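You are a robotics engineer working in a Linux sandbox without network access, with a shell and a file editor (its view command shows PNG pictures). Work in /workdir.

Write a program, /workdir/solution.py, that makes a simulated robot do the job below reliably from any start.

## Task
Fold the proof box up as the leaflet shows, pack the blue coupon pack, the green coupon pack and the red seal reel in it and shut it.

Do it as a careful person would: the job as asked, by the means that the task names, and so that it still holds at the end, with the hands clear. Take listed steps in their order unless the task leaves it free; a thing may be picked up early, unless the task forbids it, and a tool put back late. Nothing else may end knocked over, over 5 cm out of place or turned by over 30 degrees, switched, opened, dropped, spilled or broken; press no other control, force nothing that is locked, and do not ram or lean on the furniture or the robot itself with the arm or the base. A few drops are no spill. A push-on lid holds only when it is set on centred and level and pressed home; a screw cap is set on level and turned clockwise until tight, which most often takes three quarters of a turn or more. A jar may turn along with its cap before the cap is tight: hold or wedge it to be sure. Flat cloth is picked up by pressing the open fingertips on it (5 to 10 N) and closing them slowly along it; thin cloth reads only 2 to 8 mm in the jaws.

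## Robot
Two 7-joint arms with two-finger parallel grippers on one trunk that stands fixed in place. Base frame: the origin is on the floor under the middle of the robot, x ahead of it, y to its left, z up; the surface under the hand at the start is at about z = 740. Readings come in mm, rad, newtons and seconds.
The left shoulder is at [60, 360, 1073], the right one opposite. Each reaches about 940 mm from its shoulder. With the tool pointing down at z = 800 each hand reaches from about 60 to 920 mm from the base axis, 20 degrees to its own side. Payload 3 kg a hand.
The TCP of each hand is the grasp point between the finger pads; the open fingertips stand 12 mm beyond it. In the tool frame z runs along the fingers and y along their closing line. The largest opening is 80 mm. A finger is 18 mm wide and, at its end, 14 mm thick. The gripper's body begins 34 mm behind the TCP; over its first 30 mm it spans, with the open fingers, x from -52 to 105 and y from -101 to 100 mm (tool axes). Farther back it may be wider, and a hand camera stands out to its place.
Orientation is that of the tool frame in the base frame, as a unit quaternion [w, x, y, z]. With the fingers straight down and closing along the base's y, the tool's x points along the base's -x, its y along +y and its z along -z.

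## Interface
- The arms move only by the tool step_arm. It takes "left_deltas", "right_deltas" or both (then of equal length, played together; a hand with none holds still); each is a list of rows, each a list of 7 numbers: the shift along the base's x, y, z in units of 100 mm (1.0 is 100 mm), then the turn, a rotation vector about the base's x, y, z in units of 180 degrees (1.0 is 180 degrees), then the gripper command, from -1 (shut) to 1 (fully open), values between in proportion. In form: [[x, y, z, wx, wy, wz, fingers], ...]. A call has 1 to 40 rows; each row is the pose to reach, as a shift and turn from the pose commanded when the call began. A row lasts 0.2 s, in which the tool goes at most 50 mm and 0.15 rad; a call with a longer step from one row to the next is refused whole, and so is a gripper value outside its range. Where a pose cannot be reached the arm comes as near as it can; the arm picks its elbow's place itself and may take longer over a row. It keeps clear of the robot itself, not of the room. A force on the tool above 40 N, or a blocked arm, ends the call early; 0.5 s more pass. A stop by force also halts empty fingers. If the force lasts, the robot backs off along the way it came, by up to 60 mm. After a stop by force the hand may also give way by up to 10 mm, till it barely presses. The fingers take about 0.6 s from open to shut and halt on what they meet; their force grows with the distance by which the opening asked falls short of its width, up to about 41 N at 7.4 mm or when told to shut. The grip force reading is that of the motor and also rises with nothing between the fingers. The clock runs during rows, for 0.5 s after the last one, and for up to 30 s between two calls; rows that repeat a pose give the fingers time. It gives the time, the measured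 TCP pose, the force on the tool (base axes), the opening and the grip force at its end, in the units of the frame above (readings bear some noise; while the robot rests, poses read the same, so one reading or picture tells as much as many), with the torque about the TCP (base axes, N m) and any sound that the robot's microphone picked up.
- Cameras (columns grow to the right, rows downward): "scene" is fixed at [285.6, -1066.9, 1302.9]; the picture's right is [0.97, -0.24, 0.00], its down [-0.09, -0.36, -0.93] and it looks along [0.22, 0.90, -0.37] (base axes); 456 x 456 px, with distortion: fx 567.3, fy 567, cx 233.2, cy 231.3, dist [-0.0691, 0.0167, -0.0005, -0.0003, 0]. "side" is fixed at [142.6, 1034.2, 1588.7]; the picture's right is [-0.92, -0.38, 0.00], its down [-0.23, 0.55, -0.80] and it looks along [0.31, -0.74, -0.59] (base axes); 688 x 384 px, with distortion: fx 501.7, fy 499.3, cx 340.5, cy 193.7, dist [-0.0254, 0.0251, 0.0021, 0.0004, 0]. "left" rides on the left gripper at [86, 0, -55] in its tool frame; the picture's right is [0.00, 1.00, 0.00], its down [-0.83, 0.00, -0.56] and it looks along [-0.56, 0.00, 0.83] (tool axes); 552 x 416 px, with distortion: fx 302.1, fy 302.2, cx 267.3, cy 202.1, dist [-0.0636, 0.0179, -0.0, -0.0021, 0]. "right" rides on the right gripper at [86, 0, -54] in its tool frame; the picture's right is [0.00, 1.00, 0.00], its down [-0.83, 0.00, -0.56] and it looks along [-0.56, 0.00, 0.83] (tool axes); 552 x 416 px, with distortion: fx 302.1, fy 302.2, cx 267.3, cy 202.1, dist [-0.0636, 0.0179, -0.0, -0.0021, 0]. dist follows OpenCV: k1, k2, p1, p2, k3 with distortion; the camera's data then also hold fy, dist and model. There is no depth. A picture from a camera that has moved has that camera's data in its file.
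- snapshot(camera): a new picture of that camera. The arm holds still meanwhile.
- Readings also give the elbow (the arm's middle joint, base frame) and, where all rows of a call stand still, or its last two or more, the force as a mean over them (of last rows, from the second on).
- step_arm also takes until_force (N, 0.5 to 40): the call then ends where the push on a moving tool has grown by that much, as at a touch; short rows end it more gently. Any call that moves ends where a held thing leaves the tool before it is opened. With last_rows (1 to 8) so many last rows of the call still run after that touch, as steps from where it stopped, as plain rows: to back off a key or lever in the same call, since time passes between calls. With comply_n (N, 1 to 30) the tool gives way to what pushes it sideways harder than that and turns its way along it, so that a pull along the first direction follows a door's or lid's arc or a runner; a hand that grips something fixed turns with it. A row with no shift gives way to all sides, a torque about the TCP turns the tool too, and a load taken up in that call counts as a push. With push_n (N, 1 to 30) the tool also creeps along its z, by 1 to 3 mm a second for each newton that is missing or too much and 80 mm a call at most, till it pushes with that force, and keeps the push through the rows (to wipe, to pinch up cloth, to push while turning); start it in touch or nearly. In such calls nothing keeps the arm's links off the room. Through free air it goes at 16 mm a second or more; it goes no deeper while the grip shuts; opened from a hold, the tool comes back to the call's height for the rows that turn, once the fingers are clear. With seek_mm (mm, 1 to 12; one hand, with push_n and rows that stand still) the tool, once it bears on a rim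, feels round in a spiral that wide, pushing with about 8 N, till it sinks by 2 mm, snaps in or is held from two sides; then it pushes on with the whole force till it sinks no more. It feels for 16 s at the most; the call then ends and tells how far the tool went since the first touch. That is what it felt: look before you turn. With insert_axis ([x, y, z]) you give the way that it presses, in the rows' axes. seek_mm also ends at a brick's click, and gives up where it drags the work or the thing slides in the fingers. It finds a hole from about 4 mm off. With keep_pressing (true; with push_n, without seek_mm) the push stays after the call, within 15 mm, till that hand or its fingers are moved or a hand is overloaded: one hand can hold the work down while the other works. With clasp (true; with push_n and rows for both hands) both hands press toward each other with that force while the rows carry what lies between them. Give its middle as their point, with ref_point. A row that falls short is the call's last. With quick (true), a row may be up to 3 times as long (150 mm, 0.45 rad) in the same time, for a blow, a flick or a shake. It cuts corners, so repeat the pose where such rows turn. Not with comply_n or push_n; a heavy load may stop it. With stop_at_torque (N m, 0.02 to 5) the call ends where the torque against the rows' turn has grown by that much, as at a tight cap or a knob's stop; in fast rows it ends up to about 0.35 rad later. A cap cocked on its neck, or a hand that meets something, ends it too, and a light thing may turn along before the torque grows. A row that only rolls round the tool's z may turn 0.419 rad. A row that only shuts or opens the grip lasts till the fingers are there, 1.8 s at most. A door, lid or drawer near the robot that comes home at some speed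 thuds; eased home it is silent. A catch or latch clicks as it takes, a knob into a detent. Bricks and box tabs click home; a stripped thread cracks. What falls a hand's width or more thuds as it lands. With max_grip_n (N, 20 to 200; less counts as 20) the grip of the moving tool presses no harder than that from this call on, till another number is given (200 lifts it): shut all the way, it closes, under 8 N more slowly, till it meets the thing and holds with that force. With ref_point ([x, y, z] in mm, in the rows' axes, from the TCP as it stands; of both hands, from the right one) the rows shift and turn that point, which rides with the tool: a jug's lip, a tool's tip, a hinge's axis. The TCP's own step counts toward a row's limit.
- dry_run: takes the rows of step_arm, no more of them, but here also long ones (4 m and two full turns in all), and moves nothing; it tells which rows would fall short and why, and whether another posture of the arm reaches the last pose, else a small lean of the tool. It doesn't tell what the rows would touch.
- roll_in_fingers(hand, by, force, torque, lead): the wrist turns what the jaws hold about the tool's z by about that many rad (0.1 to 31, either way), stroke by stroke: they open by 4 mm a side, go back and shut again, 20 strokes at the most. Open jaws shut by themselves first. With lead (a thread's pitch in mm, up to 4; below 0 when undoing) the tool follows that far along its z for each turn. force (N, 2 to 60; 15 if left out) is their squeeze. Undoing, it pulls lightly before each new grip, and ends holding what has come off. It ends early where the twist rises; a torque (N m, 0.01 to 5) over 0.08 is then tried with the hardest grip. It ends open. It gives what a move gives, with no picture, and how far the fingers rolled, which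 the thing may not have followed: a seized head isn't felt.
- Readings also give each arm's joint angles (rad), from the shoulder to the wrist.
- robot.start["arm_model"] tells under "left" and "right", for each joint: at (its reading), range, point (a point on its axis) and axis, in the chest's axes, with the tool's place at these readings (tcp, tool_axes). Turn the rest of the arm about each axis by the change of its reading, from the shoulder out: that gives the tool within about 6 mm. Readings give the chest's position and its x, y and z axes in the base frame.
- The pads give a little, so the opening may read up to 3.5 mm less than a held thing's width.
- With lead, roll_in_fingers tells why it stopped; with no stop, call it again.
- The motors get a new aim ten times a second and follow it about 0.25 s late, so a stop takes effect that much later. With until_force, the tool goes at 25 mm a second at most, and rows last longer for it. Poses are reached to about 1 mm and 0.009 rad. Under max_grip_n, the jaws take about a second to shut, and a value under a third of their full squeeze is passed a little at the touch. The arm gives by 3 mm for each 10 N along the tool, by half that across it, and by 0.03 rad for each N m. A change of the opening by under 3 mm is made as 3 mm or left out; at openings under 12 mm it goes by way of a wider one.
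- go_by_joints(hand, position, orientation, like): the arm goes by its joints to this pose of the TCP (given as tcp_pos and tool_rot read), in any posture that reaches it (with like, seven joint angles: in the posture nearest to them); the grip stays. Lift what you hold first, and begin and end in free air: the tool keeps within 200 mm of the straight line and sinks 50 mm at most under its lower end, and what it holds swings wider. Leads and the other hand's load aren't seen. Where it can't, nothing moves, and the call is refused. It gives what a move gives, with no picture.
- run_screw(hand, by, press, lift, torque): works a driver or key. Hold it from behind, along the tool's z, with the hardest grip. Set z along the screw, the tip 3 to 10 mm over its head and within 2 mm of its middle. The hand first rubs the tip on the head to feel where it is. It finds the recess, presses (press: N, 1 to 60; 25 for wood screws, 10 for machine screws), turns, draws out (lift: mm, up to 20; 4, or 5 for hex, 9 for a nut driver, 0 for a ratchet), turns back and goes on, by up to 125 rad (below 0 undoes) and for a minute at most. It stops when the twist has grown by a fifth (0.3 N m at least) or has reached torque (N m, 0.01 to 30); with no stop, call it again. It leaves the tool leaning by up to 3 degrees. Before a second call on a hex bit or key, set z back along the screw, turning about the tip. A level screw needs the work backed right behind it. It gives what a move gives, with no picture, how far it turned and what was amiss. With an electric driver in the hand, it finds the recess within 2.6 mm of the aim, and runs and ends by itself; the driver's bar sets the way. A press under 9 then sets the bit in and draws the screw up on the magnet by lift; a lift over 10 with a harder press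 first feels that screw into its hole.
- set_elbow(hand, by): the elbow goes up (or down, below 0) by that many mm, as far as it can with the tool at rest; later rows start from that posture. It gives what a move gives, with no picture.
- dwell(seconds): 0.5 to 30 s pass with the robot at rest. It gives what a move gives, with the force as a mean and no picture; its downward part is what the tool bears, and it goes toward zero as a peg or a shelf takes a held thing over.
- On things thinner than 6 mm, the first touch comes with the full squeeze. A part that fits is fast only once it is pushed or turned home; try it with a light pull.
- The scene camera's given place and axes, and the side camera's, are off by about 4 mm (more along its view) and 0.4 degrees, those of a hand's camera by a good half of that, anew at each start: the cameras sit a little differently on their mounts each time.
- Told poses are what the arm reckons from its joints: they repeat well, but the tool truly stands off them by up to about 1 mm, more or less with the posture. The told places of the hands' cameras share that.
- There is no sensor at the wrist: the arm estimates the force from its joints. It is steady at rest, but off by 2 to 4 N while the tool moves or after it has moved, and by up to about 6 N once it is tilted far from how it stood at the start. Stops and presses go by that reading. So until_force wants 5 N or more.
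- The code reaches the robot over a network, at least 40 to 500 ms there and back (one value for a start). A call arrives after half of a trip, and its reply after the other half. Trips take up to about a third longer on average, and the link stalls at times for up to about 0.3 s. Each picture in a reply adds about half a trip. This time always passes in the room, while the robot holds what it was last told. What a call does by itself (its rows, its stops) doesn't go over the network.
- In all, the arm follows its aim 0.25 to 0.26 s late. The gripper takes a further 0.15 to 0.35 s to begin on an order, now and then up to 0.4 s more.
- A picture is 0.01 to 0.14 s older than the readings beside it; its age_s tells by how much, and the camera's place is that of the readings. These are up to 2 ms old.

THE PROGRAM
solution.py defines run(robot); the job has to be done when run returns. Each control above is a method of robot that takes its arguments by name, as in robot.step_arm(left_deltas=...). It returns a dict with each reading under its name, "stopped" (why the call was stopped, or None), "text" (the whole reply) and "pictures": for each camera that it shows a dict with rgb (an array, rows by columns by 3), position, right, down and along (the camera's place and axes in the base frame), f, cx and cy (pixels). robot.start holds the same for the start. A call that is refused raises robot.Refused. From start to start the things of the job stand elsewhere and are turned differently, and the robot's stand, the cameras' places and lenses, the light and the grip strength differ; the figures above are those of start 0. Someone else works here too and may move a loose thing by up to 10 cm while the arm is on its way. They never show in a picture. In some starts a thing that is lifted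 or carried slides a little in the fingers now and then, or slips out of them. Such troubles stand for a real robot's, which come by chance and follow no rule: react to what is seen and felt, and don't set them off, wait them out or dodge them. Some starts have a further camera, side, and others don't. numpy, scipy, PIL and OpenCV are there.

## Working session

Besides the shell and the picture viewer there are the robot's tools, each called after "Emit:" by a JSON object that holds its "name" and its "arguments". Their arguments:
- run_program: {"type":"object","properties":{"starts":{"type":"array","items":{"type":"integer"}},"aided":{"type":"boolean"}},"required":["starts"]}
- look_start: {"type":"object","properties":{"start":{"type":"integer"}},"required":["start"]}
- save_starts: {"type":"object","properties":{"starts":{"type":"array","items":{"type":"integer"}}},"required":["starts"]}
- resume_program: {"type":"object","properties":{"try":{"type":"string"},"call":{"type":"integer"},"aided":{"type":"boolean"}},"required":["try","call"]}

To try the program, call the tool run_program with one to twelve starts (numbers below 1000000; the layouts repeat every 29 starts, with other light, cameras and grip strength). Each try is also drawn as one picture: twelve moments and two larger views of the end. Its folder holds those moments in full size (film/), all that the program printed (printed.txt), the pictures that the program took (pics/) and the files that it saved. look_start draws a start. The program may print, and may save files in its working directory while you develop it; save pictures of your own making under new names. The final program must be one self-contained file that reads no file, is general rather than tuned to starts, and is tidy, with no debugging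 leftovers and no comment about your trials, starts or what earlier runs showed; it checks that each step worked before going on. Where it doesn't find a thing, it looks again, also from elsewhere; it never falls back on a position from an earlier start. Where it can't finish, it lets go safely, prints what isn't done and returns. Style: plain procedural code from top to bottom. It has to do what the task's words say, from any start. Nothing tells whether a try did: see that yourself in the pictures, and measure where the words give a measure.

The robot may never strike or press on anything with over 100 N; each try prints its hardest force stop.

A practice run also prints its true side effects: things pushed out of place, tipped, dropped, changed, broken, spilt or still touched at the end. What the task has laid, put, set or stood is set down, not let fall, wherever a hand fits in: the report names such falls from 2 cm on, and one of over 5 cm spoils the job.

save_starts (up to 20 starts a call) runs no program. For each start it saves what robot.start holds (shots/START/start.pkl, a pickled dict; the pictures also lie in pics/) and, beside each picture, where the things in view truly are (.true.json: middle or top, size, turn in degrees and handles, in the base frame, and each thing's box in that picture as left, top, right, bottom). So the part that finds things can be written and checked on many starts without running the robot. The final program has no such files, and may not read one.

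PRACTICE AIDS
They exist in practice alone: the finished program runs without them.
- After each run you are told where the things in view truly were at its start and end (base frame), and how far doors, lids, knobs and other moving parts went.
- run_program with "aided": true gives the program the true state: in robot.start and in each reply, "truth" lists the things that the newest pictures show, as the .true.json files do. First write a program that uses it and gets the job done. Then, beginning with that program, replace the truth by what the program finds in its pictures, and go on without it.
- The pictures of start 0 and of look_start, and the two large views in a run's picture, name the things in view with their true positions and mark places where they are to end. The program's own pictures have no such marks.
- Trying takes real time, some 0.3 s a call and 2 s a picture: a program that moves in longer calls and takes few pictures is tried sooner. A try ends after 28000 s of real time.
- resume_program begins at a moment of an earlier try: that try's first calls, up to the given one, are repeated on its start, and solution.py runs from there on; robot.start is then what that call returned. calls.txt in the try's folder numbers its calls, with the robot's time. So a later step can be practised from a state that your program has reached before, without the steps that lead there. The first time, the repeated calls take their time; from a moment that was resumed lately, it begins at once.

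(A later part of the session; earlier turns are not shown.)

Emit:
{"name": "resume_program", "arguments": {"try": "runs/074_start27", "call": 501, "aided": true}}

```text
start 27: the program ran to its end; ended at 1053 s after 88 calls; force stops 1, the hardest at 50 N; side effects: none; picture: runs/083_start27/film.png
truly, at the start (base frame, mm): proof box middle [614.0, -26.0, 741.0], turned 50.0 degrees; blue coupon pack middle [736.0, 325.0, 750.0], turned -136.0 degrees; proof box inside top [612.0, -25.0, 743.0], turned 50.0 degrees; green coupon pack middle [519.0, 465.0, 750.0], turned 172.0 degrees; red seal reel middle [598.0, -354.0, 751.0], turned 96.0 degrees; proof box left side middle [539.0, -115.0, 741.0], turned to 0.0 degrees (shut 90.0, open 0.0); proof box left front ear middle [626.0, -187.0, 741.0], turned to -0.0 degrees (shut 90.0, open 0.0); proof box left back ear middle [455.0, -44.0, 741.0], turned to 0.0 degrees (shut 90.0, open 0.0); proof box front wall middle [699.0, -98.0, 741.0], turned to -0.0 degrees (shut 90.0, open 0.0); proof box wall top middle [720.0, -115.0, 741.0], turned to -0.0 degrees (shut 90.0, open 0.0); proof box inner wall middle [740.0, -133.0, 741.0], turned to 0.0 degrees (shut 90.0, open 0.0); proof box right lid wing middle [513.0, 195.0, 741.0], turned to 0.0 degrees (shut 90.0, open 0.0); proof box back wall middle [529.0, 45.0, 741.0], turned to -0.0 degrees (shut 90.0, open 0.0); proof box right back ear middle [603.0, 133.0, 741.0], turned to 0.0 degrees (shut 90.0, open 0.0); proof box right side middle [688.0, 62.0, 741.0], turned to 0.0 degrees (shut 90.0, open 0.0); proof box right front ear middle [774.0, -10.0, 741.0], turned to -0.0 degrees (shut 90.0, open 0.0)
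truly, at the end (base frame, mm): proof box middle [570.0, -127.0, 741.0], turned 1.0 degrees; blue coupon pack middle [596.0, -81.0, 753.0], turned -179.0 degrees; proof box inside top [570.0, -125.0, 743.0], turned 1.0 degrees; green coupon pack middle [596.0, -150.0, 753.0], turned -179.0 degrees; red seal reel middle [517.0, -125.0, 754.0], turned 97.0 degrees; proof box lid flap middle [566.0, 163.0, 820.0], turned to 64.7 degrees (shut 90.0, open 0.0); proof box wall top middle [571.0, -211.0, 789.0], turned to 91.2 degrees (shut 90.0, open 0.0); proof box right lid wing middle [655.0, 82.0, 792.0], turned to 89.2 degrees (shut 90.0, open 0.0); proof box lid middle [567.0, 84.0, 773.0], turned to 13.9 degrees (shut 90.0, open 0.0); proof box left lid wing middle [480.0, 80.0, 792.0], turned to 88.4 degrees (shut 90.0, open 0.0); proof box inner wall middle [571.0, -207.0, 766.0], turned to 87.9 degrees (shut 90.0, open 0.0); proof box front wall middle [571.0, -214.0, 766.0], turned to 89.4 degrees (shut 90.0, open 0.0); proof box right front ear middle [634.0, -210.0, 766.0], turned to 89.6 degrees (shut 90.0, open 0.0); proof box right side middle [662.0, -126.0, 766.0], turned to 89.4 degrees (shut 90.0, open 0.0); proof box left side middle [478.0, -128.0, 766.0], turned to 89.4 degrees (shut 90.0, open 0.0); proof box right back ear middle [634.0, -42.0, 766.0], turned to 87.6 degrees (shut 90.0, open 0.0)
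truly, parts that move: proof box left side turns from 90 (shut) to 0 (open) degrees: 0 at the start, 0 to 89.4 on the way, 89.4 at the end; proof box left front ear turns from 90 (shut) to 0 (open) degrees: -0 at the start, -0 to -0 on the way, -0 at the end; proof box left back ear turns from 90 (shut) to 0 (open) degrees: 0 at the start, 0 to 91.7 on the way, 88.7 at the end; proof box front wall turns from 90 (shut) to 0 (open) degrees: -0 at the start, -0 to 90.1 on the way, 89.4 at the end; proof box wall top turns from 90 (shut) to 0 (open) degrees: -0 at the start, -0 to 91.2 on the way, 91.2 at the end; proof box inner wall turns from 90 (shut) to 0 (open) degrees: 0 at the start, 0 to 89.5 on the way, 87.9 at the end; proof box right lid wing turns from 90 (shut) to 0 (open) degrees: 0 at the start, 0 to 89.5 on the way, 89.2 at the end; proof box back wall turns from 90 (shut) to 0 (open) degrees: -0 at the start, -0 to 90.5 on the way, 5.6 at the end
RESULT False
```

```bash
cd /workdir; cut -c1-200 runs/083_start27/dbg.txt
```

```text
 half: test
  TROUBLE 528 [('_half', 1480)]
#537 persist: [ 564.8 -116.1    0.9] err [-0.6  2.7 -0.3] | bw=53 lid=44 flap=65 nw=91 fw=82 | TRUE bw=50 fw=89 iw=89 llw=88 ls=89 lid=47 lf=52 rbe=88 rlw=89 rs=89 wt=90
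#552 reopen/lay_lid_back: [ 565.1 -116.2    1.1] err [-0.7  2.7 -0.3] | bw=-1 lid=7 flap=58 nw=89 fw=90 | TRUE lid=5 lf=54 rfe=90
  #575 [978] persist/shut/traced stopped in row 16 (left hand): the force on the tool passed its limit at 50 N (the readings are from ('l', [570.0, -55.0, 876.0], [0.8, -0.7, 2.7])
  576 L1185 l bw 59.4 lid 62.7 lf 64.7 fwY [-96.9   1. ] flaphinge [ 14.1 181. ] L [ 47.2 130.8] [-0.7  2.7] R [-76.6  62.3] [-0.5  4.4]
shut: stopped in row 16 (left hand): the force on the tool passed its limit at 50 N (the readings are from after the stop); the commanded pose is now the measured one
  TROUBLE 576 [('shut', 1185), ('go', 176), ('traced', 1461), ('move', 171)]
#585 persist: [ 569.4 -124.5    0.6] err [-0.9  2.7  0.1] | bw=4 lid=16 flap=68 nw=89 fw=91 | TRUE lid=14 lf=65
RESULT False
  peek 587 13.9 [ 570.3 -127.1    0.6] fw=89 iw=88 llw=88 ls=89 lid=14 lf=65 rbe=88 rfe=90 rlw=89 rs=89 wt=91 tilt 0 [ 0.5 -1.5  1.9] [-0.9  0.5 -0.9]
  peek 589 13.9 [ 570.3 -127.1    0.6] fw=89 iw=88 llw=88 ls=89 lid=14 lf=65 rbe=88 rfe=90 rlw=89 rs=89 wt=91 tilt 0 [ 0.6 -1.6  1.8] [-1.   0.3 -0.8]
```

```bash
cd /workdir && wc -l src/*.py && cat build.sh
```

```text
  129 src/dbg.py
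  230 src/p1_motion.py
  336 src/p2_vision.py
  649 src/p3_steps.py
  126 src/p4_run.py
    7 src/t1.py
    2 src/t2.py
   17 src/t3.py
   21 src/t4.py
 1517 total
#!/bin/sh
cd /workdir
if [ "$1" = final ]; then cat src/p1_motion.py src/p2_vision.py src/p3_steps.py src/p4_run.py > solution.py
else cat src/p1_motion.py src/p2_vision.py src/p3_steps.py src/p4_run.py src/dbg.py src/$1.py > solution.py; fi
python3 -m py_compile solution.py; python3 -m pyflakes solution.py 2>/dev/null | grep -v 'redefinition\|multiple' | head
```

```bash
cd /workdir && cat src/p1_motion.py
```

```text
"""Folds the proof box from its flat blank, packs the coupon packs and the reel in it and shuts it.

Work frame: the base frame, moved up to the table top and mirrored if need be so that the
blank's lid lies to the left. Box frame: origin in the middle of the box's bottom, Y toward
the lid, X away from the robot. Lengths are in mm, angles in degrees, forces in newtons.
A pose is (TCP position, tool axes, opening) in the work frame.
"""
import re
from contextlib import suppress
from types import SimpleNamespace

import cv2
import numpy as np
from scipy.optimize import least_squares
from scipy.spatial.transform import Rotation

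TABLE_Z = 740.0
UP = np.array([0.0, 0.0, 1.0])
LEFT, RIGHT = "left", "right"
TIP = (0, 0, 12)
CAMERA = (86, 0, -55)
EASY_POSTURE = [0.2, 0.15, 0.2, 2.1, 0.1, 1.1, 0.4]

S = SimpleNamespace()


class Trouble(Exception):
    """A step did not go as it should."""


# ---------------------------------------------------------------- frames

def toward(angle):
    return np.array([np.cos(np.radians(angle)), np.sin(np.radians(angle)), 0.0])


def turn(axis, angle):
    return Rotation.from_rotvec(np.asarray(axis, float) * np.radians(angle)).as_matrix()


def cos_sin(angle):
    return np.cos(np.radians(angle)), np.sin(np.radians(angle))


def tool(heading, lean_to=0, lean=0):
    """Fingers down, camera toward `heading`, the hand's body leaning toward `lean_to`."""
    x = toward(heading)
    return turn(toward(lean_to + 90), lean) @ np.column_stack([x, np.cross(-UP, x), -UP])


def on_table(point, axes, width, at=TIP):
    """The pose that puts the tool's point `at` on a point of the work frame."""
    return np.asarray(point, float) - axes @ np.asarray(at, float), axes, width


def from_box(points, box=None):
    x, y, yaw = S.box if box is None else box
    return np.asarray(points, float) @ turn(UP, yaw).T + [x, y, 0]


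def to_box(points, box=None):
    x, y, yaw = S.box if box is None else box
    return (np.asarray(points, float) - [x, y, 0]) @ turn(UP, yaw)


def on_box(point, axes, width, at=TIP):
    """As on_table, with the point and the axes given in the box frame."""
    return on_table(from_box(point), turn(UP, S.box[2]) @ axes, width, at)


def arm(hand):
    """The real arm behind a hand of the work frame."""
    return hand if S.mirror[1] > 0 else other(hand)


def measured(hand):
    w, x, y, z = S.reply[arm(hand) + "_tool_rot"]
    axes = Rotation.from_quat([x, y, z, w]).as_matrix() * np.outer(S.mirror, S.mirror)
    return (np.array(S.reply[arm(hand) + "_tcp_pos"]) - UP * TABLE_Z) * S.mirror, axes


def force(hand):
    return np.array(S.reply[arm(hand) + "_force"]) * S.mirror


def opening(hand):
    return S.reply[arm(hand) + "_width"]


def tip(hand, at=TIP):
    """Where a point of the tool is, in the box frame."""
    position, axes = measured(hand)
    return to_box(position + axes @ np.asarray(at, float))


def resync(hand):
    S.aim[hand] = (*measured(hand), S.aim[hand][2])


def shifted(hand, shift=(0, 0, 0), width=None):
    """The hand's present aim, shifted along the box's axes."""
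    position, axes, now = S.aim[hand]
    return position + turn(UP, S.box[2]) @ np.asarray(shift, float), axes, now if width is None else width


def set_mirror(sign):
    widths = {arm(hand): S.aim[hand][2] for hand in S.aim}
    S.mirror = np.array([1.0, sign, 1.0])
    S.aim = {hand: (*measured(hand), widths[arm(hand)]) for hand in S.aim}


# ---------------------------------------------------------------- moves

def rows_along(ways, step, swing):
    """Cuts each hand's way into rows, so that the hands pass their waypoints together."""
    count = max(len(way) for way in ways.values())
    ways = {hand: [S.aim[hand]] + way + way[-1:] * (count - len(way)) for hand, way in ways.items()}
    rows = {hand: [] for hand in ways}
    for i in range(count):
        turns = {hand: Rotation.from_matrix(way[i + 1][1] @ way[i][1].T).as_rotvec() for hand, way in ways.items()}
        parts = max(max(np.linalg.norm(way[i + 1][0] - way[i][0]) / step, np.linalg.norm(turns[hand]) / swing)
                    for hand, way in ways.items())
        parts = max(1, int(np.ceil(parts - 1e-6)))
        for hand, way in ways.items():
            (p0, axes, w0), (p1, _, w1) = way[i], way[i + 1]
            for t in np.arange(1, parts + 1) / parts:
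                turned = Rotation.from_rotvec(turns[hand] * t).as_matrix() @ axes
                rows[hand].append((p0 + (p1 - p0) * t, turned, w0 + (w1 - w0) * t))
    return rows


def row_for(hand, pose):
    position, axes, width = pose
    spin = Rotation.from_matrix(axes @ S.aim[hand][1].T).as_rotvec() * S.mirror * S.mirror[1]
    grip = np.clip(width / 40 - 1, -1, 1)
    return [float(v) for v in (*((position - S.aim[hand][0]) * S.mirror / 100), *(spin / np.pi), grip)]


def heading_of(hand, axes):
    """Where the camera points, counted so that the wrist can turn from any one value to another."""
    least = -61 if hand == LEFT else 61
    return (np.degrees(np.arctan2(axes[1, 0], axes[0, 0])) - least) % 360 + least


def move(ways, step=40, swing=0.14, **options):
    """Plays the ways of one or both hands. Tells whether a touch that was asked for ended it."""
    for hand, way in ways.items():
        now, then = heading_of(hand, S.aim[hand][1]), heading_of(hand, way[0][1])
        if abs(then - now) > 150:
            go(hand, (S.aim[hand][0], tool((now + then) / 2), S.aim[hand][2]))
    rows = rows_along(ways, step, swing)
    for first in range(0, max(map(len, rows.values())), 40):
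        part = {hand: poses[first:first + 40] for hand, poses in rows.items()}
        deltas = {arm(hand) + "_deltas": [row_for(hand, pose) for pose in poses] for hand, poses in part.items()}
        try:
            S.reply = S.robot.step_arm(**deltas, **options)
        except S.robot.Refused as refusal:
            raise Trouble(f"a move was refused: {refusal}")
        stopped, short = S.reply["stopped"], "out of reach" in S.reply["text"]
        S.clicks += S.reply["text"].count("click")
        for hand, poses in part.items():
            S.aim[hand] = poses[-1]
            if stopped or short or "push_n" in options:
                resync(hand)
        if stopped and "as much as was asked" in stopped:
            return True
        if stopped and "left the tool" in stopped and not S.held:  # card that was squeezed has given way
            at = first + int((re.findall(r"row (\d+)", stopped) or [len(part[hand])])[0])
            return at < len(rows[hand]) and move({hand: poses[at:] for hand, poses in rows.items()}, step, swing, **options)
        if stopped or short:
            raise Trouble(stopped or "a pose is out of reach")
    return False


def go(hand, *poses, **options):
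    return move({hand: list(poses)}, **options)


def touch(hand, pose, push=6, step=1.5):
    return go(hand, pose, until_force=push, step=step)


def wait(seconds):
    S.reply = S.robot.dwell(seconds=seconds)


def grip(hand, width, **options):
    go(hand, *[shifted(hand, width=width)] * 3, **options)


def press(hand):
    """Bears down on what the hand touches, and keeps doing so while the other hand works."""
    go(hand, *[shifted(hand)] * 3, push_n=22, keep_pressing=True, insert_axis=[0, 0, -1])


def let_up(hand):
    """Ends a press."""
    go(hand, shifted(hand, UP * 17), step=5)
    resync(hand)


def rise(hand, height):
    go(hand, shifted(hand, UP * max(0, height - tip(hand)[2])))


def straighten_arms():
    """An arm that has wound itself up would swing its elbow into the other one's way."""
    for hand in (LEFT, RIGHT):
        side = arm(hand)
        joints = S.reply[side + "_joint angles"]
        if abs(joints[0] - joints[2]) > 0.6:
            try:
                S.reply = S.robot.go_by_joints(hand=side, position=S.reply[side + "_tcp_pos"],
                                               orientation=S.reply[side + "_tool_rot"], like=EASY_POSTURE)
            except S.robot.Refused:
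                S.reply = S.robot.set_elbow(hand=side, by=250)
            resync(hand)


def viewpoint(point, heading, lean, width=80):
    """The pose with the hand's camera at a point; at a lean of 34 it looks straight down."""
    return on_table(point, tool(heading, heading + 180, lean), width, CAMERA)


def from_shoulder(hand, place):
    return np.asarray(place)[..., :2] - (60, 360 if hand == LEFT else -360)


def other(hand):
    return RIGHT if hand == LEFT else LEFT
```

```bash
cd /workdir && cat src/p2_vision.py
```

```text
# ---------------------------------------------------------------- the blank

CARD = 3.0


def both(outline):
    """An outline that is symmetric about the box's Y axis, from its half at X > 0."""
    return outline + [(-x, y) for x, y in reversed(outline)]


def panels_of_blank():
    """name: (parent, point on the crease, direction away from the crease, convex outline when flat)"""
    panels = {
        "bottom": (None, (0, 0), 0, both([(91.5, -86.5), (91.5, 86.5)])),
        "front wall": ("bottom", (0, -86.5), 270, both([(91.5, -134.5), (91.5, -86.5)])),
        "wall top": ("front wall", (0, -134.5), 270, both([(88, -141.3), (88, -134.5)])),
        "inner wall": ("wall top", (0, -141.3), 270, both([(85.5, -187.3), (88.3, -141.3)])),
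        "back wall": ("bottom", (0, 86.5), 90, both([(91.5, 86.5), (91.5, 134.5)])),
        "lid": ("back wall", (0, 134.5), 90, both([(87, 134.5), (87, 297.7)])),
        "flap": ("lid", (0, 297.7), 90, both([(82, 297.7), (70, 336.5)])),
    }
    for name, sign in (("near", -1), ("far", 1)):
        out = 90 - 90 * sign
        half = {
            "side": ("bottom", (91.5, 0), out, [(91.5, -83), (139.5, -83), (139.5, 83), (91.5, 83)]),
            "front ear": (name + " side", (115, -83), 270,
                          [(94, -83), (94, -143), (127, -143), (137.5, -125), (137.5, -83)]),
            "back ear": (name + " side", (115, 83), 90,
                         [(94, 83), (94, 137.3), (127, 137.3), (137.5, 121), (137.5, 83)]),
            "wing": ("lid", (87, 0), out,
                     [(87, 138), (102, 147), (115, 161.5), (124, 179), (127, 192), (127, 275), (87, 290.5)]),
            "tab": ("inner wall", (0, -186.5), 270, [(31, -186.5), (34, -190.3), (66, -190.3), (69, -186.5)]),
        }
        for part, (parent, (x, y), away, outline) in half.items():
            panels[f"{name} {part}"] = (parent, (sign * x, y), away, [(sign * u, v) for u, v in outline])
    return panels


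PANELS = panels_of_blank()
PRISMS = {name: np.array([(x, y, z) for z in (0, CARD) for x, y in panel[3]], float) for name, panel in PANELS.items()}


def fold_up(box, angles):
    """For each panel the rotation and shift from the flat blank to where it is in the work frame."""
    placed = {"bottom": (turn(UP, box[2]), np.array([box[0], box[1], 0.0]))}
    for name, (parent, (x, y), away, _) in PANELS.items():
        if parent:
            rotation, shift = placed[parent]
            crease = np.array([x, y, CARD / 2])
            bent = rotation @ turn(toward(away - 90), angles[name]) if angles[name] else rotation
            placed[name] = (bent, shift + rotation @ crease - bent @ crease)
    return placed


# ---------------------------------------------------------------- pictures

def view_from(shot, camera, hand_pose):
    view = SimpleNamespace(camera=camera, rgb=np.asarray(shot["rgb"], np.float32),
                           position=(np.array(shot["position"]) - UP * TABLE_Z) * S.mirror,
                           axes=np.array([shot["right"], shot["down"], shot["along"]]) * S.mirror,
                           focal=np.array([shot["f"], shot.get("fy", shot["f"])]),
                           centre=np.array([shot["cx"], shot["cy"]]), lens=shot.get("dist", [0] * 5))
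    position, axes, width = hand_pose
    view.clear = np.ones(view.rgb.shape[:2], np.uint8)
    for sign in (-1, 1):
        finger = [(x, sign * (width / 2 + y), z) for x, y, z in
                  ((10, -1, 12), (10, 15, 12), (-10, -1, 12), (-10, -1, -8), (-18, 8, -36), (12, 16, -8), (12, 38, -30))]
        corners = pixels(view, position + np.array(finger) @ axes.T)
        cv2.fillConvexPoly(view.clear, cv2.convexHull(np.int32(corners)), 0)
    view.clear = cv2.erode(view.clear, np.ones((15, 15), np.uint8))
    return view


def look(hand):
    camera = arm(hand)
    view = view_from(S.robot.snapshot(camera=camera)["pictures"][camera], camera, (*measured(hand), opening(hand)))
    if camera not in S.grey:
        S.grey[camera] = commonest_tint(view)
    return coloured(view)


def commonest_tint(view):
    """The tint of the bare table, which is grey, in this camera."""
    rgb = cv2.blur(view.rgb, (5, 5))[view.clear > 0] + 2
    tints = np.log(rgb[:, [0, 2]] / rgb[:, [1]])
    counts = np.histogram2d(*tints.T, bins=61, range=[[-0.305, 0.305]] * 2)[0]
    red, blue = np.unravel_index(cv2.GaussianBlur(counts, (0, 0), 1.5).argmax(), counts.shape)
    return np.exp(np.array([red - 30, 0, blue - 30], np.float32) / 100)


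def coloured(view):
    """Adds the colours as logarithms, free of the camera's tint, and how far each pixel is brown card."""
    view.log = np.log(cv2.GaussianBlur(view.rgb, (0, 0), 0.7) / S.grey[view.camera] + 2)
    red, green, blue = np.moveaxis(view.log, -1, 0)
    view.card = np.clip((red - blue - 0.12) / 0.3, 0, 1) * (red - green < 0.55)
    return view


def pinhole(view, points, mount=None):
    """Where points of the work frame fall in the camera, at unit depth."""
    mount = S.mount[view.camera] if mount is None else mount
    seen = (np.asarray(points, float) - view.position) @ view.axes.T
    seen = seen + mount[:3] + np.cross(np.radians(mount[3:]), seen)
    return seen[..., :2] / np.maximum(seen[..., 2:], 1.0)


def through_lens(view, flat):
    k1, k2, p1, p2, k3 = view.lens
    x, y = np.moveaxis(np.clip(flat, -1.5, 1.5), -1, 0)
    r2 = x * x + y * y
    gain = 1 + k1 * r2 + k2 * r2 ** 2 + k3 * r2 ** 3
    bent = [x * gain + 2 * p1 * x * y + p2 * (r2 + 2 * x * x), y * gain + p1 * (r2 + 2 * y * y) + 2 * p2 * x * y]
    return np.stack(bent, -1) * view.focal + view.centre


def pixels(view, points):
    return through_lens(view, pinhole(view, points))


def sample(image, at):
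    at = np.float32(at)
    return cv2.remap(image, at[..., 0], at[..., 1], cv2.INTER_LINEAR)


def grid(xs, ys, z):
    return np.stack(np.broadcast_arrays(xs[:, None], ys[None, :], z), -1)


def from_above(views, points, layer):
    """The mean of a layer of the views at a grid of points; NaN where none of them sees the point."""
    total, count = 0.0, 0.0
    for view in views:
        at = pixels(view, points)
        seen = sample(np.float32(view.clear), at) > 0.99
        total = total + sample(np.float32(layer(view)), at) * seen
        count = count + seen
    return np.where(count > 0, total / np.maximum(count, 1), np.nan)


# ---------------------------------------------------------------- finding the box

def search_box(views, angles, near=None):
    """The box's rough pose, near a given one or anywhere before the robot, by matching its outline from above."""
    cell, half = 5.0, 75
    xs, ys = np.arange(100, 1000, cell), np.arange(-800, 800, cell)
    points = grid(xs, ys, CARD)
    card = from_above(views, points, lambda view: view.card)
    card = np.pad(np.float32(np.nan_to_num(2 * card - 1)), half)
    middle, spread = ((550, 0, 0), (300, 380, 180)) if near is None else (near, (160, 160, 45))
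    allowed = np.uint8(np.all(abs(points[..., :2] - middle[:2]) < spread[:2], axis=-1))
    best = (-np.inf, None)
    for yaw in middle[2] + np.arange(-spread[2], spread[2], 3):
        shape = np.zeros((2 * half + 1,) * 2, np.float32)
        for name, (rotation, shift) in fold_up((0, 0, yaw), angles).items():
            corners = (PRISMS[name] @ rotation.T + shift)[:, [1, 0]] / cell + half
            cv2.fillConvexPoly(shape, cv2.convexHull(np.int32(corners * 16)), 1, shift=4)
        rim = cv2.dilate(shape, np.ones((9, 9), np.uint8)) - shape
        pattern = shape / shape.sum() - rim / rim.sum()
        _, score, _, (j, i) = cv2.minMaxLoc(cv2.matchTemplate(card, pattern, cv2.TM_CCORR), allowed)
        best = max(best, (score, np.array([xs[i], ys[j], yaw], float)), key=lambda found: found[0])
    return best[1] if best[0] > 0.8 else None


def outline_of(view, placed):
    """The panels' outlines in the camera, and the mask that they fill at `scale` pixels a unit."""
    scale, middle = 300, 400
    mask, hulls = np.zeros((2 * middle, 2 * middle), np.uint8), {}
    for name, (rotation, shift) in placed.items():
        flat = np.clip(pinhole(view, PRISMS[name] @ rotation.T + shift), -20, 20)
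        order = cv2.convexHull(np.float32(flat), returnPoints=False).ravel()
        hulls[name] = (order, flat)
        cv2.fillConvexPoly(mask, np.int32((flat[order] * scale + middle) * 16), 1, shift=4)
    return hulls, lambda flat: sample(mask, flat * scale + middle)


def edges_seen(view, placed, reach):
    """Points on the box's outline, each with the card's edge found within `reach` pixels of it."""
    hulls, covered = outline_of(view, placed)
    names, points, normals = [], [], []
    for name, (order, flat) in hulls.items():
        for a, b in zip(order, np.roll(order, -1)):
            along = flat[b] - flat[a]
            count = min(int(np.linalg.norm(along) * view.focal[0] / 6), 60)
            for t in (np.arange(count) + 0.5) / max(count, 1):
                names.append(name)
                points.append(PRISMS[name][a] * (1 - t) + PRISMS[name][b] * t)
                normals.append(np.array([along[1], -along[0]]) / np.linalg.norm(along))
    names, points, normals = np.array(names), np.array(points), np.array(normals)
    flat = pinhole(view, place_points(names, points, placed))
    offsets = np.arange(-reach - 4, reach + 4.1, 0.5)
    lines = flat[:, None] + normals[:, None] * offsets[:, None] / view.focal[0]
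    at = through_lens(view, lines)
    close = abs(offsets) <= 5
    usable = ~covered(lines)[:, (offsets >= 2) & close].any(1) & sample(view.clear, at)[:, close].all(1)
    card = sample(view.card, at)
    kernel = np.concatenate([np.ones(8), [0], -np.ones(8)]) / 8
    drop = np.lib.stride_tricks.sliding_window_view(card, 17, axis=1) @ kernel
    peak = (drop - 0.15 * abs(offsets[8:-8]) / reach).argmax(1)
    rows = np.arange(len(peak))
    window = card[rows[:, None], peak[:, None] + np.arange(17)]
    found = usable & (drop[rows, peak] > 0.55) & (peak > 0) & (peak < drop.shape[1] - 1)
    offset = offsets[peak] - 0.25 + 0.5 * window.sum(1)
    target = flat + normals * offset[:, None] / view.focal[0]
    return SimpleNamespace(view=view, names=names[found], points=points[found], normals=normals[found],
                           target=target[found], expected=usable.sum())


def place_points(names, points, placed):
    result = np.empty_like(points)
    for name in np.unique(names):
        rotation, shift = placed[name]
        result[names == name] = points[names == name] @ rotation.T + shift
    return result


def misses(edges, placed, mount=None):
    flat = pinhole(edges.view, place_points(edges.names, edges.points, placed), mount)
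    return ((flat - edges.target) * edges.normals).sum(1) * edges.view.focal[0]


def fit_box(views, box, angles, loose=(), calibrate=False):
    """Fits the box's pose and its `loose` creases to the views, and if asked the cameras' mounts.

    Gives the pose, the angles and the share of the outline that was found where it should be.
    """
    cameras = sorted({view.camera for view in views}) if calibrate else []
    guess = np.concatenate([box, [angles[name] for name in loose], np.zeros(6 * len(cameras))])
    spread = np.array([100, 100, 100] + [6] * len(loose) + [0.5, 0.5, 0.7, 0.05, 0.05, 0.05] * len(cameras))

    def unpack(values):
        mounts = dict(zip(cameras, values[3 + len(loose):].reshape(-1, 6)))
        return values[:3], {**angles, **dict(zip(loose, values[3:]))}, mounts

    def residuals(values, softness):
        pose, bends, mounts = unpack(values)
        placed = fold_up(pose, bends)
        errors = np.concatenate([misses(edges, placed, mounts.get(edges.view.camera)) for edges in found])
        errors = np.sign(errors) * softness * np.sqrt(np.log1p((errors / softness) ** 2))
        return np.concatenate([errors, (values - guess) / spread])

    values = guess
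    for reach in (22, 10, 4):
        placed = fold_up(*unpack(values)[:2])
        found = [edges_seen(view, placed, reach) for view in views]
        if sum(len(edges.names) for edges in found) < 30:
            return box, angles, 0.0
        values = least_squares(residuals, values, args=(reach / 4,), x_scale=np.minimum(spread, 1), max_nfev=12).x
        S.mount.update(unpack(values)[2])
    pose, bends, _ = unpack(values)
    good = sum((abs(misses(edges, fold_up(pose, bends))) < 2).sum() for edges in found)
    return pose, bends, good / sum(edges.expected for edges in found)


def likeliest(views, choices):
    """Of several settings for some creases, the one whose outline agrees best with the views."""
    across = np.stack(np.meshgrid(np.arange(-1, 1, 0.008), np.arange(-0.7, 0.7, 0.008)), -1)
    scores = np.array([-0.2 * sum(abs(S.angles[name] - angle) for name, angle in choice.items()) for choice in choices])
    for view in views:
        at = through_lens(view, across)
        evidence = (2 * sample(view.card, at) - 1) * sample(view.clear, at)
        for i, choice in enumerate(choices):
            covered = outline_of(view, fold_up(S.box, {**S.angles, **choice}))[1]
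            scores[i] += (evidence * covered(across)).sum()
    return choices[scores.argmax()]


# ---------------------------------------------------------------- finding the other things

ITEMS = {"blue coupon pack": SimpleNamespace(channel=2, width=48, radius=54, seat=(27, 41)),
         "green coupon pack": SimpleNamespace(channel=1, width=48, radius=54, seat=(27, -26)),
         "red seal reel": SimpleNamespace(channel=0, width=52, radius=27, seat=(-53, 0))}
ITEM_HEIGHT = 21.5
CELL = 4.0
XS, YS = np.arange(160, 960, CELL), np.arange(-760, 760, CELL)


def colour_of(view, name):
    """How far each pixel has the item's colour, from 0 to 1."""
    red, green, blue = np.moveaxis(view.log, -1, 0)
    lead = (red - green - 0.2, np.minimum(green - red, 3 * (green - blue)), np.minimum(blue - red, 2 * (blue - green)))
    return np.clip((lead[ITEMS[name].channel] - 0.15) / 0.3, 0, 1)


def warmth(view):
    return view.log[..., 0] - view.log[..., 2]


def search_item(views, name):
    """The item's rough place: a patch of its colour and size that is not part of something larger."""
    points = grid(XS, YS, ITEM_HEIGHT)
    maps = np.nan_to_num([from_above([view], points, lambda v: colour_of(v, name)) for view in views])
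    grey = abs(from_above(views, points, warmth)) < 0.1
    joined = cv2.morphologyEx(np.uint8(maps.max(0) > 0.6), cv2.MORPH_CLOSE, np.ones((5, 5), np.uint8))
    count, labels, stats, _ = cv2.connectedComponentsWithStats(joined)
    best = (0, None)
    for label in range(1, count):
        area = stats[label, cv2.CC_STAT_AREA] * CELL ** 2
        if 400 < area < 6500:
            weight = maps.sum(0) * (labels == label)
            middle = (points[..., :2] * weight[..., None]).sum((0, 1)) / weight.sum()
            ring = abs(np.linalg.norm(points[..., :2] - middle, axis=-1) - 75) < 15
            surround = max(grey[ring].mean(), float(np.all(abs(to_box([*middle, 0])[:2] - (0, 110)) < (130, 230))))
            best = max(best, (surround * min(area, 1500), middle), key=lambda found: found[0])
    return best[1] if best[0] > 200 else None


def table_edge(views):
    """How far ahead the table begins: where the picture brightens along its whole width."""
    light = from_above(views, grid(XS[XS < 560], YS[abs(YS) < 480], 0), lambda view: view.log[..., 1])
    light = np.nan_to_num(light[4:] - light[:-4])
    step = np.median(light, axis=1)
    peaks = [i for i in range(1, len(step) - 1) if step[i] > max(0.1, 0.2 * step.max()) and step[i] >= step[i - 1:i + 2].max()]
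    if not peaks:
        raise Trouble("the table's edge was not found")
    return XS[peaks[-1] + 2]


def footprint(box, x_half, y_from, y_to):
    """Each cell's distance from a rectangle in the box frame."""
    x, y, _ = np.moveaxis(to_box(grid(XS, YS, 0), box), -1, 0)
    return np.hypot(np.maximum(abs(x) - x_half, 0), np.maximum(np.maximum(y_from - y, y - y_to), 0))


def distance_from(place):
    return np.linalg.norm(grid(XS, YS, 0)[..., :2] - place, axis=-1)


def clutter(views):
    """The cells of the table that are taken up by things that have no part in the job."""
    taken = ~(abs(from_above(views, grid(XS, YS, 0), warmth)) < 0.1)
    taken &= (footprint(S.box, 140, -191, 337) > 10) & (XS[:, None] > S.edge + 10)
    for name, place in S.places.items():
        taken &= distance_from(place) > ITEMS[name].radius + 25
    return cv2.morphologyEx(np.uint8(taken), cv2.MORPH_OPEN, np.ones((5, 5), np.uint8)) > 0
```

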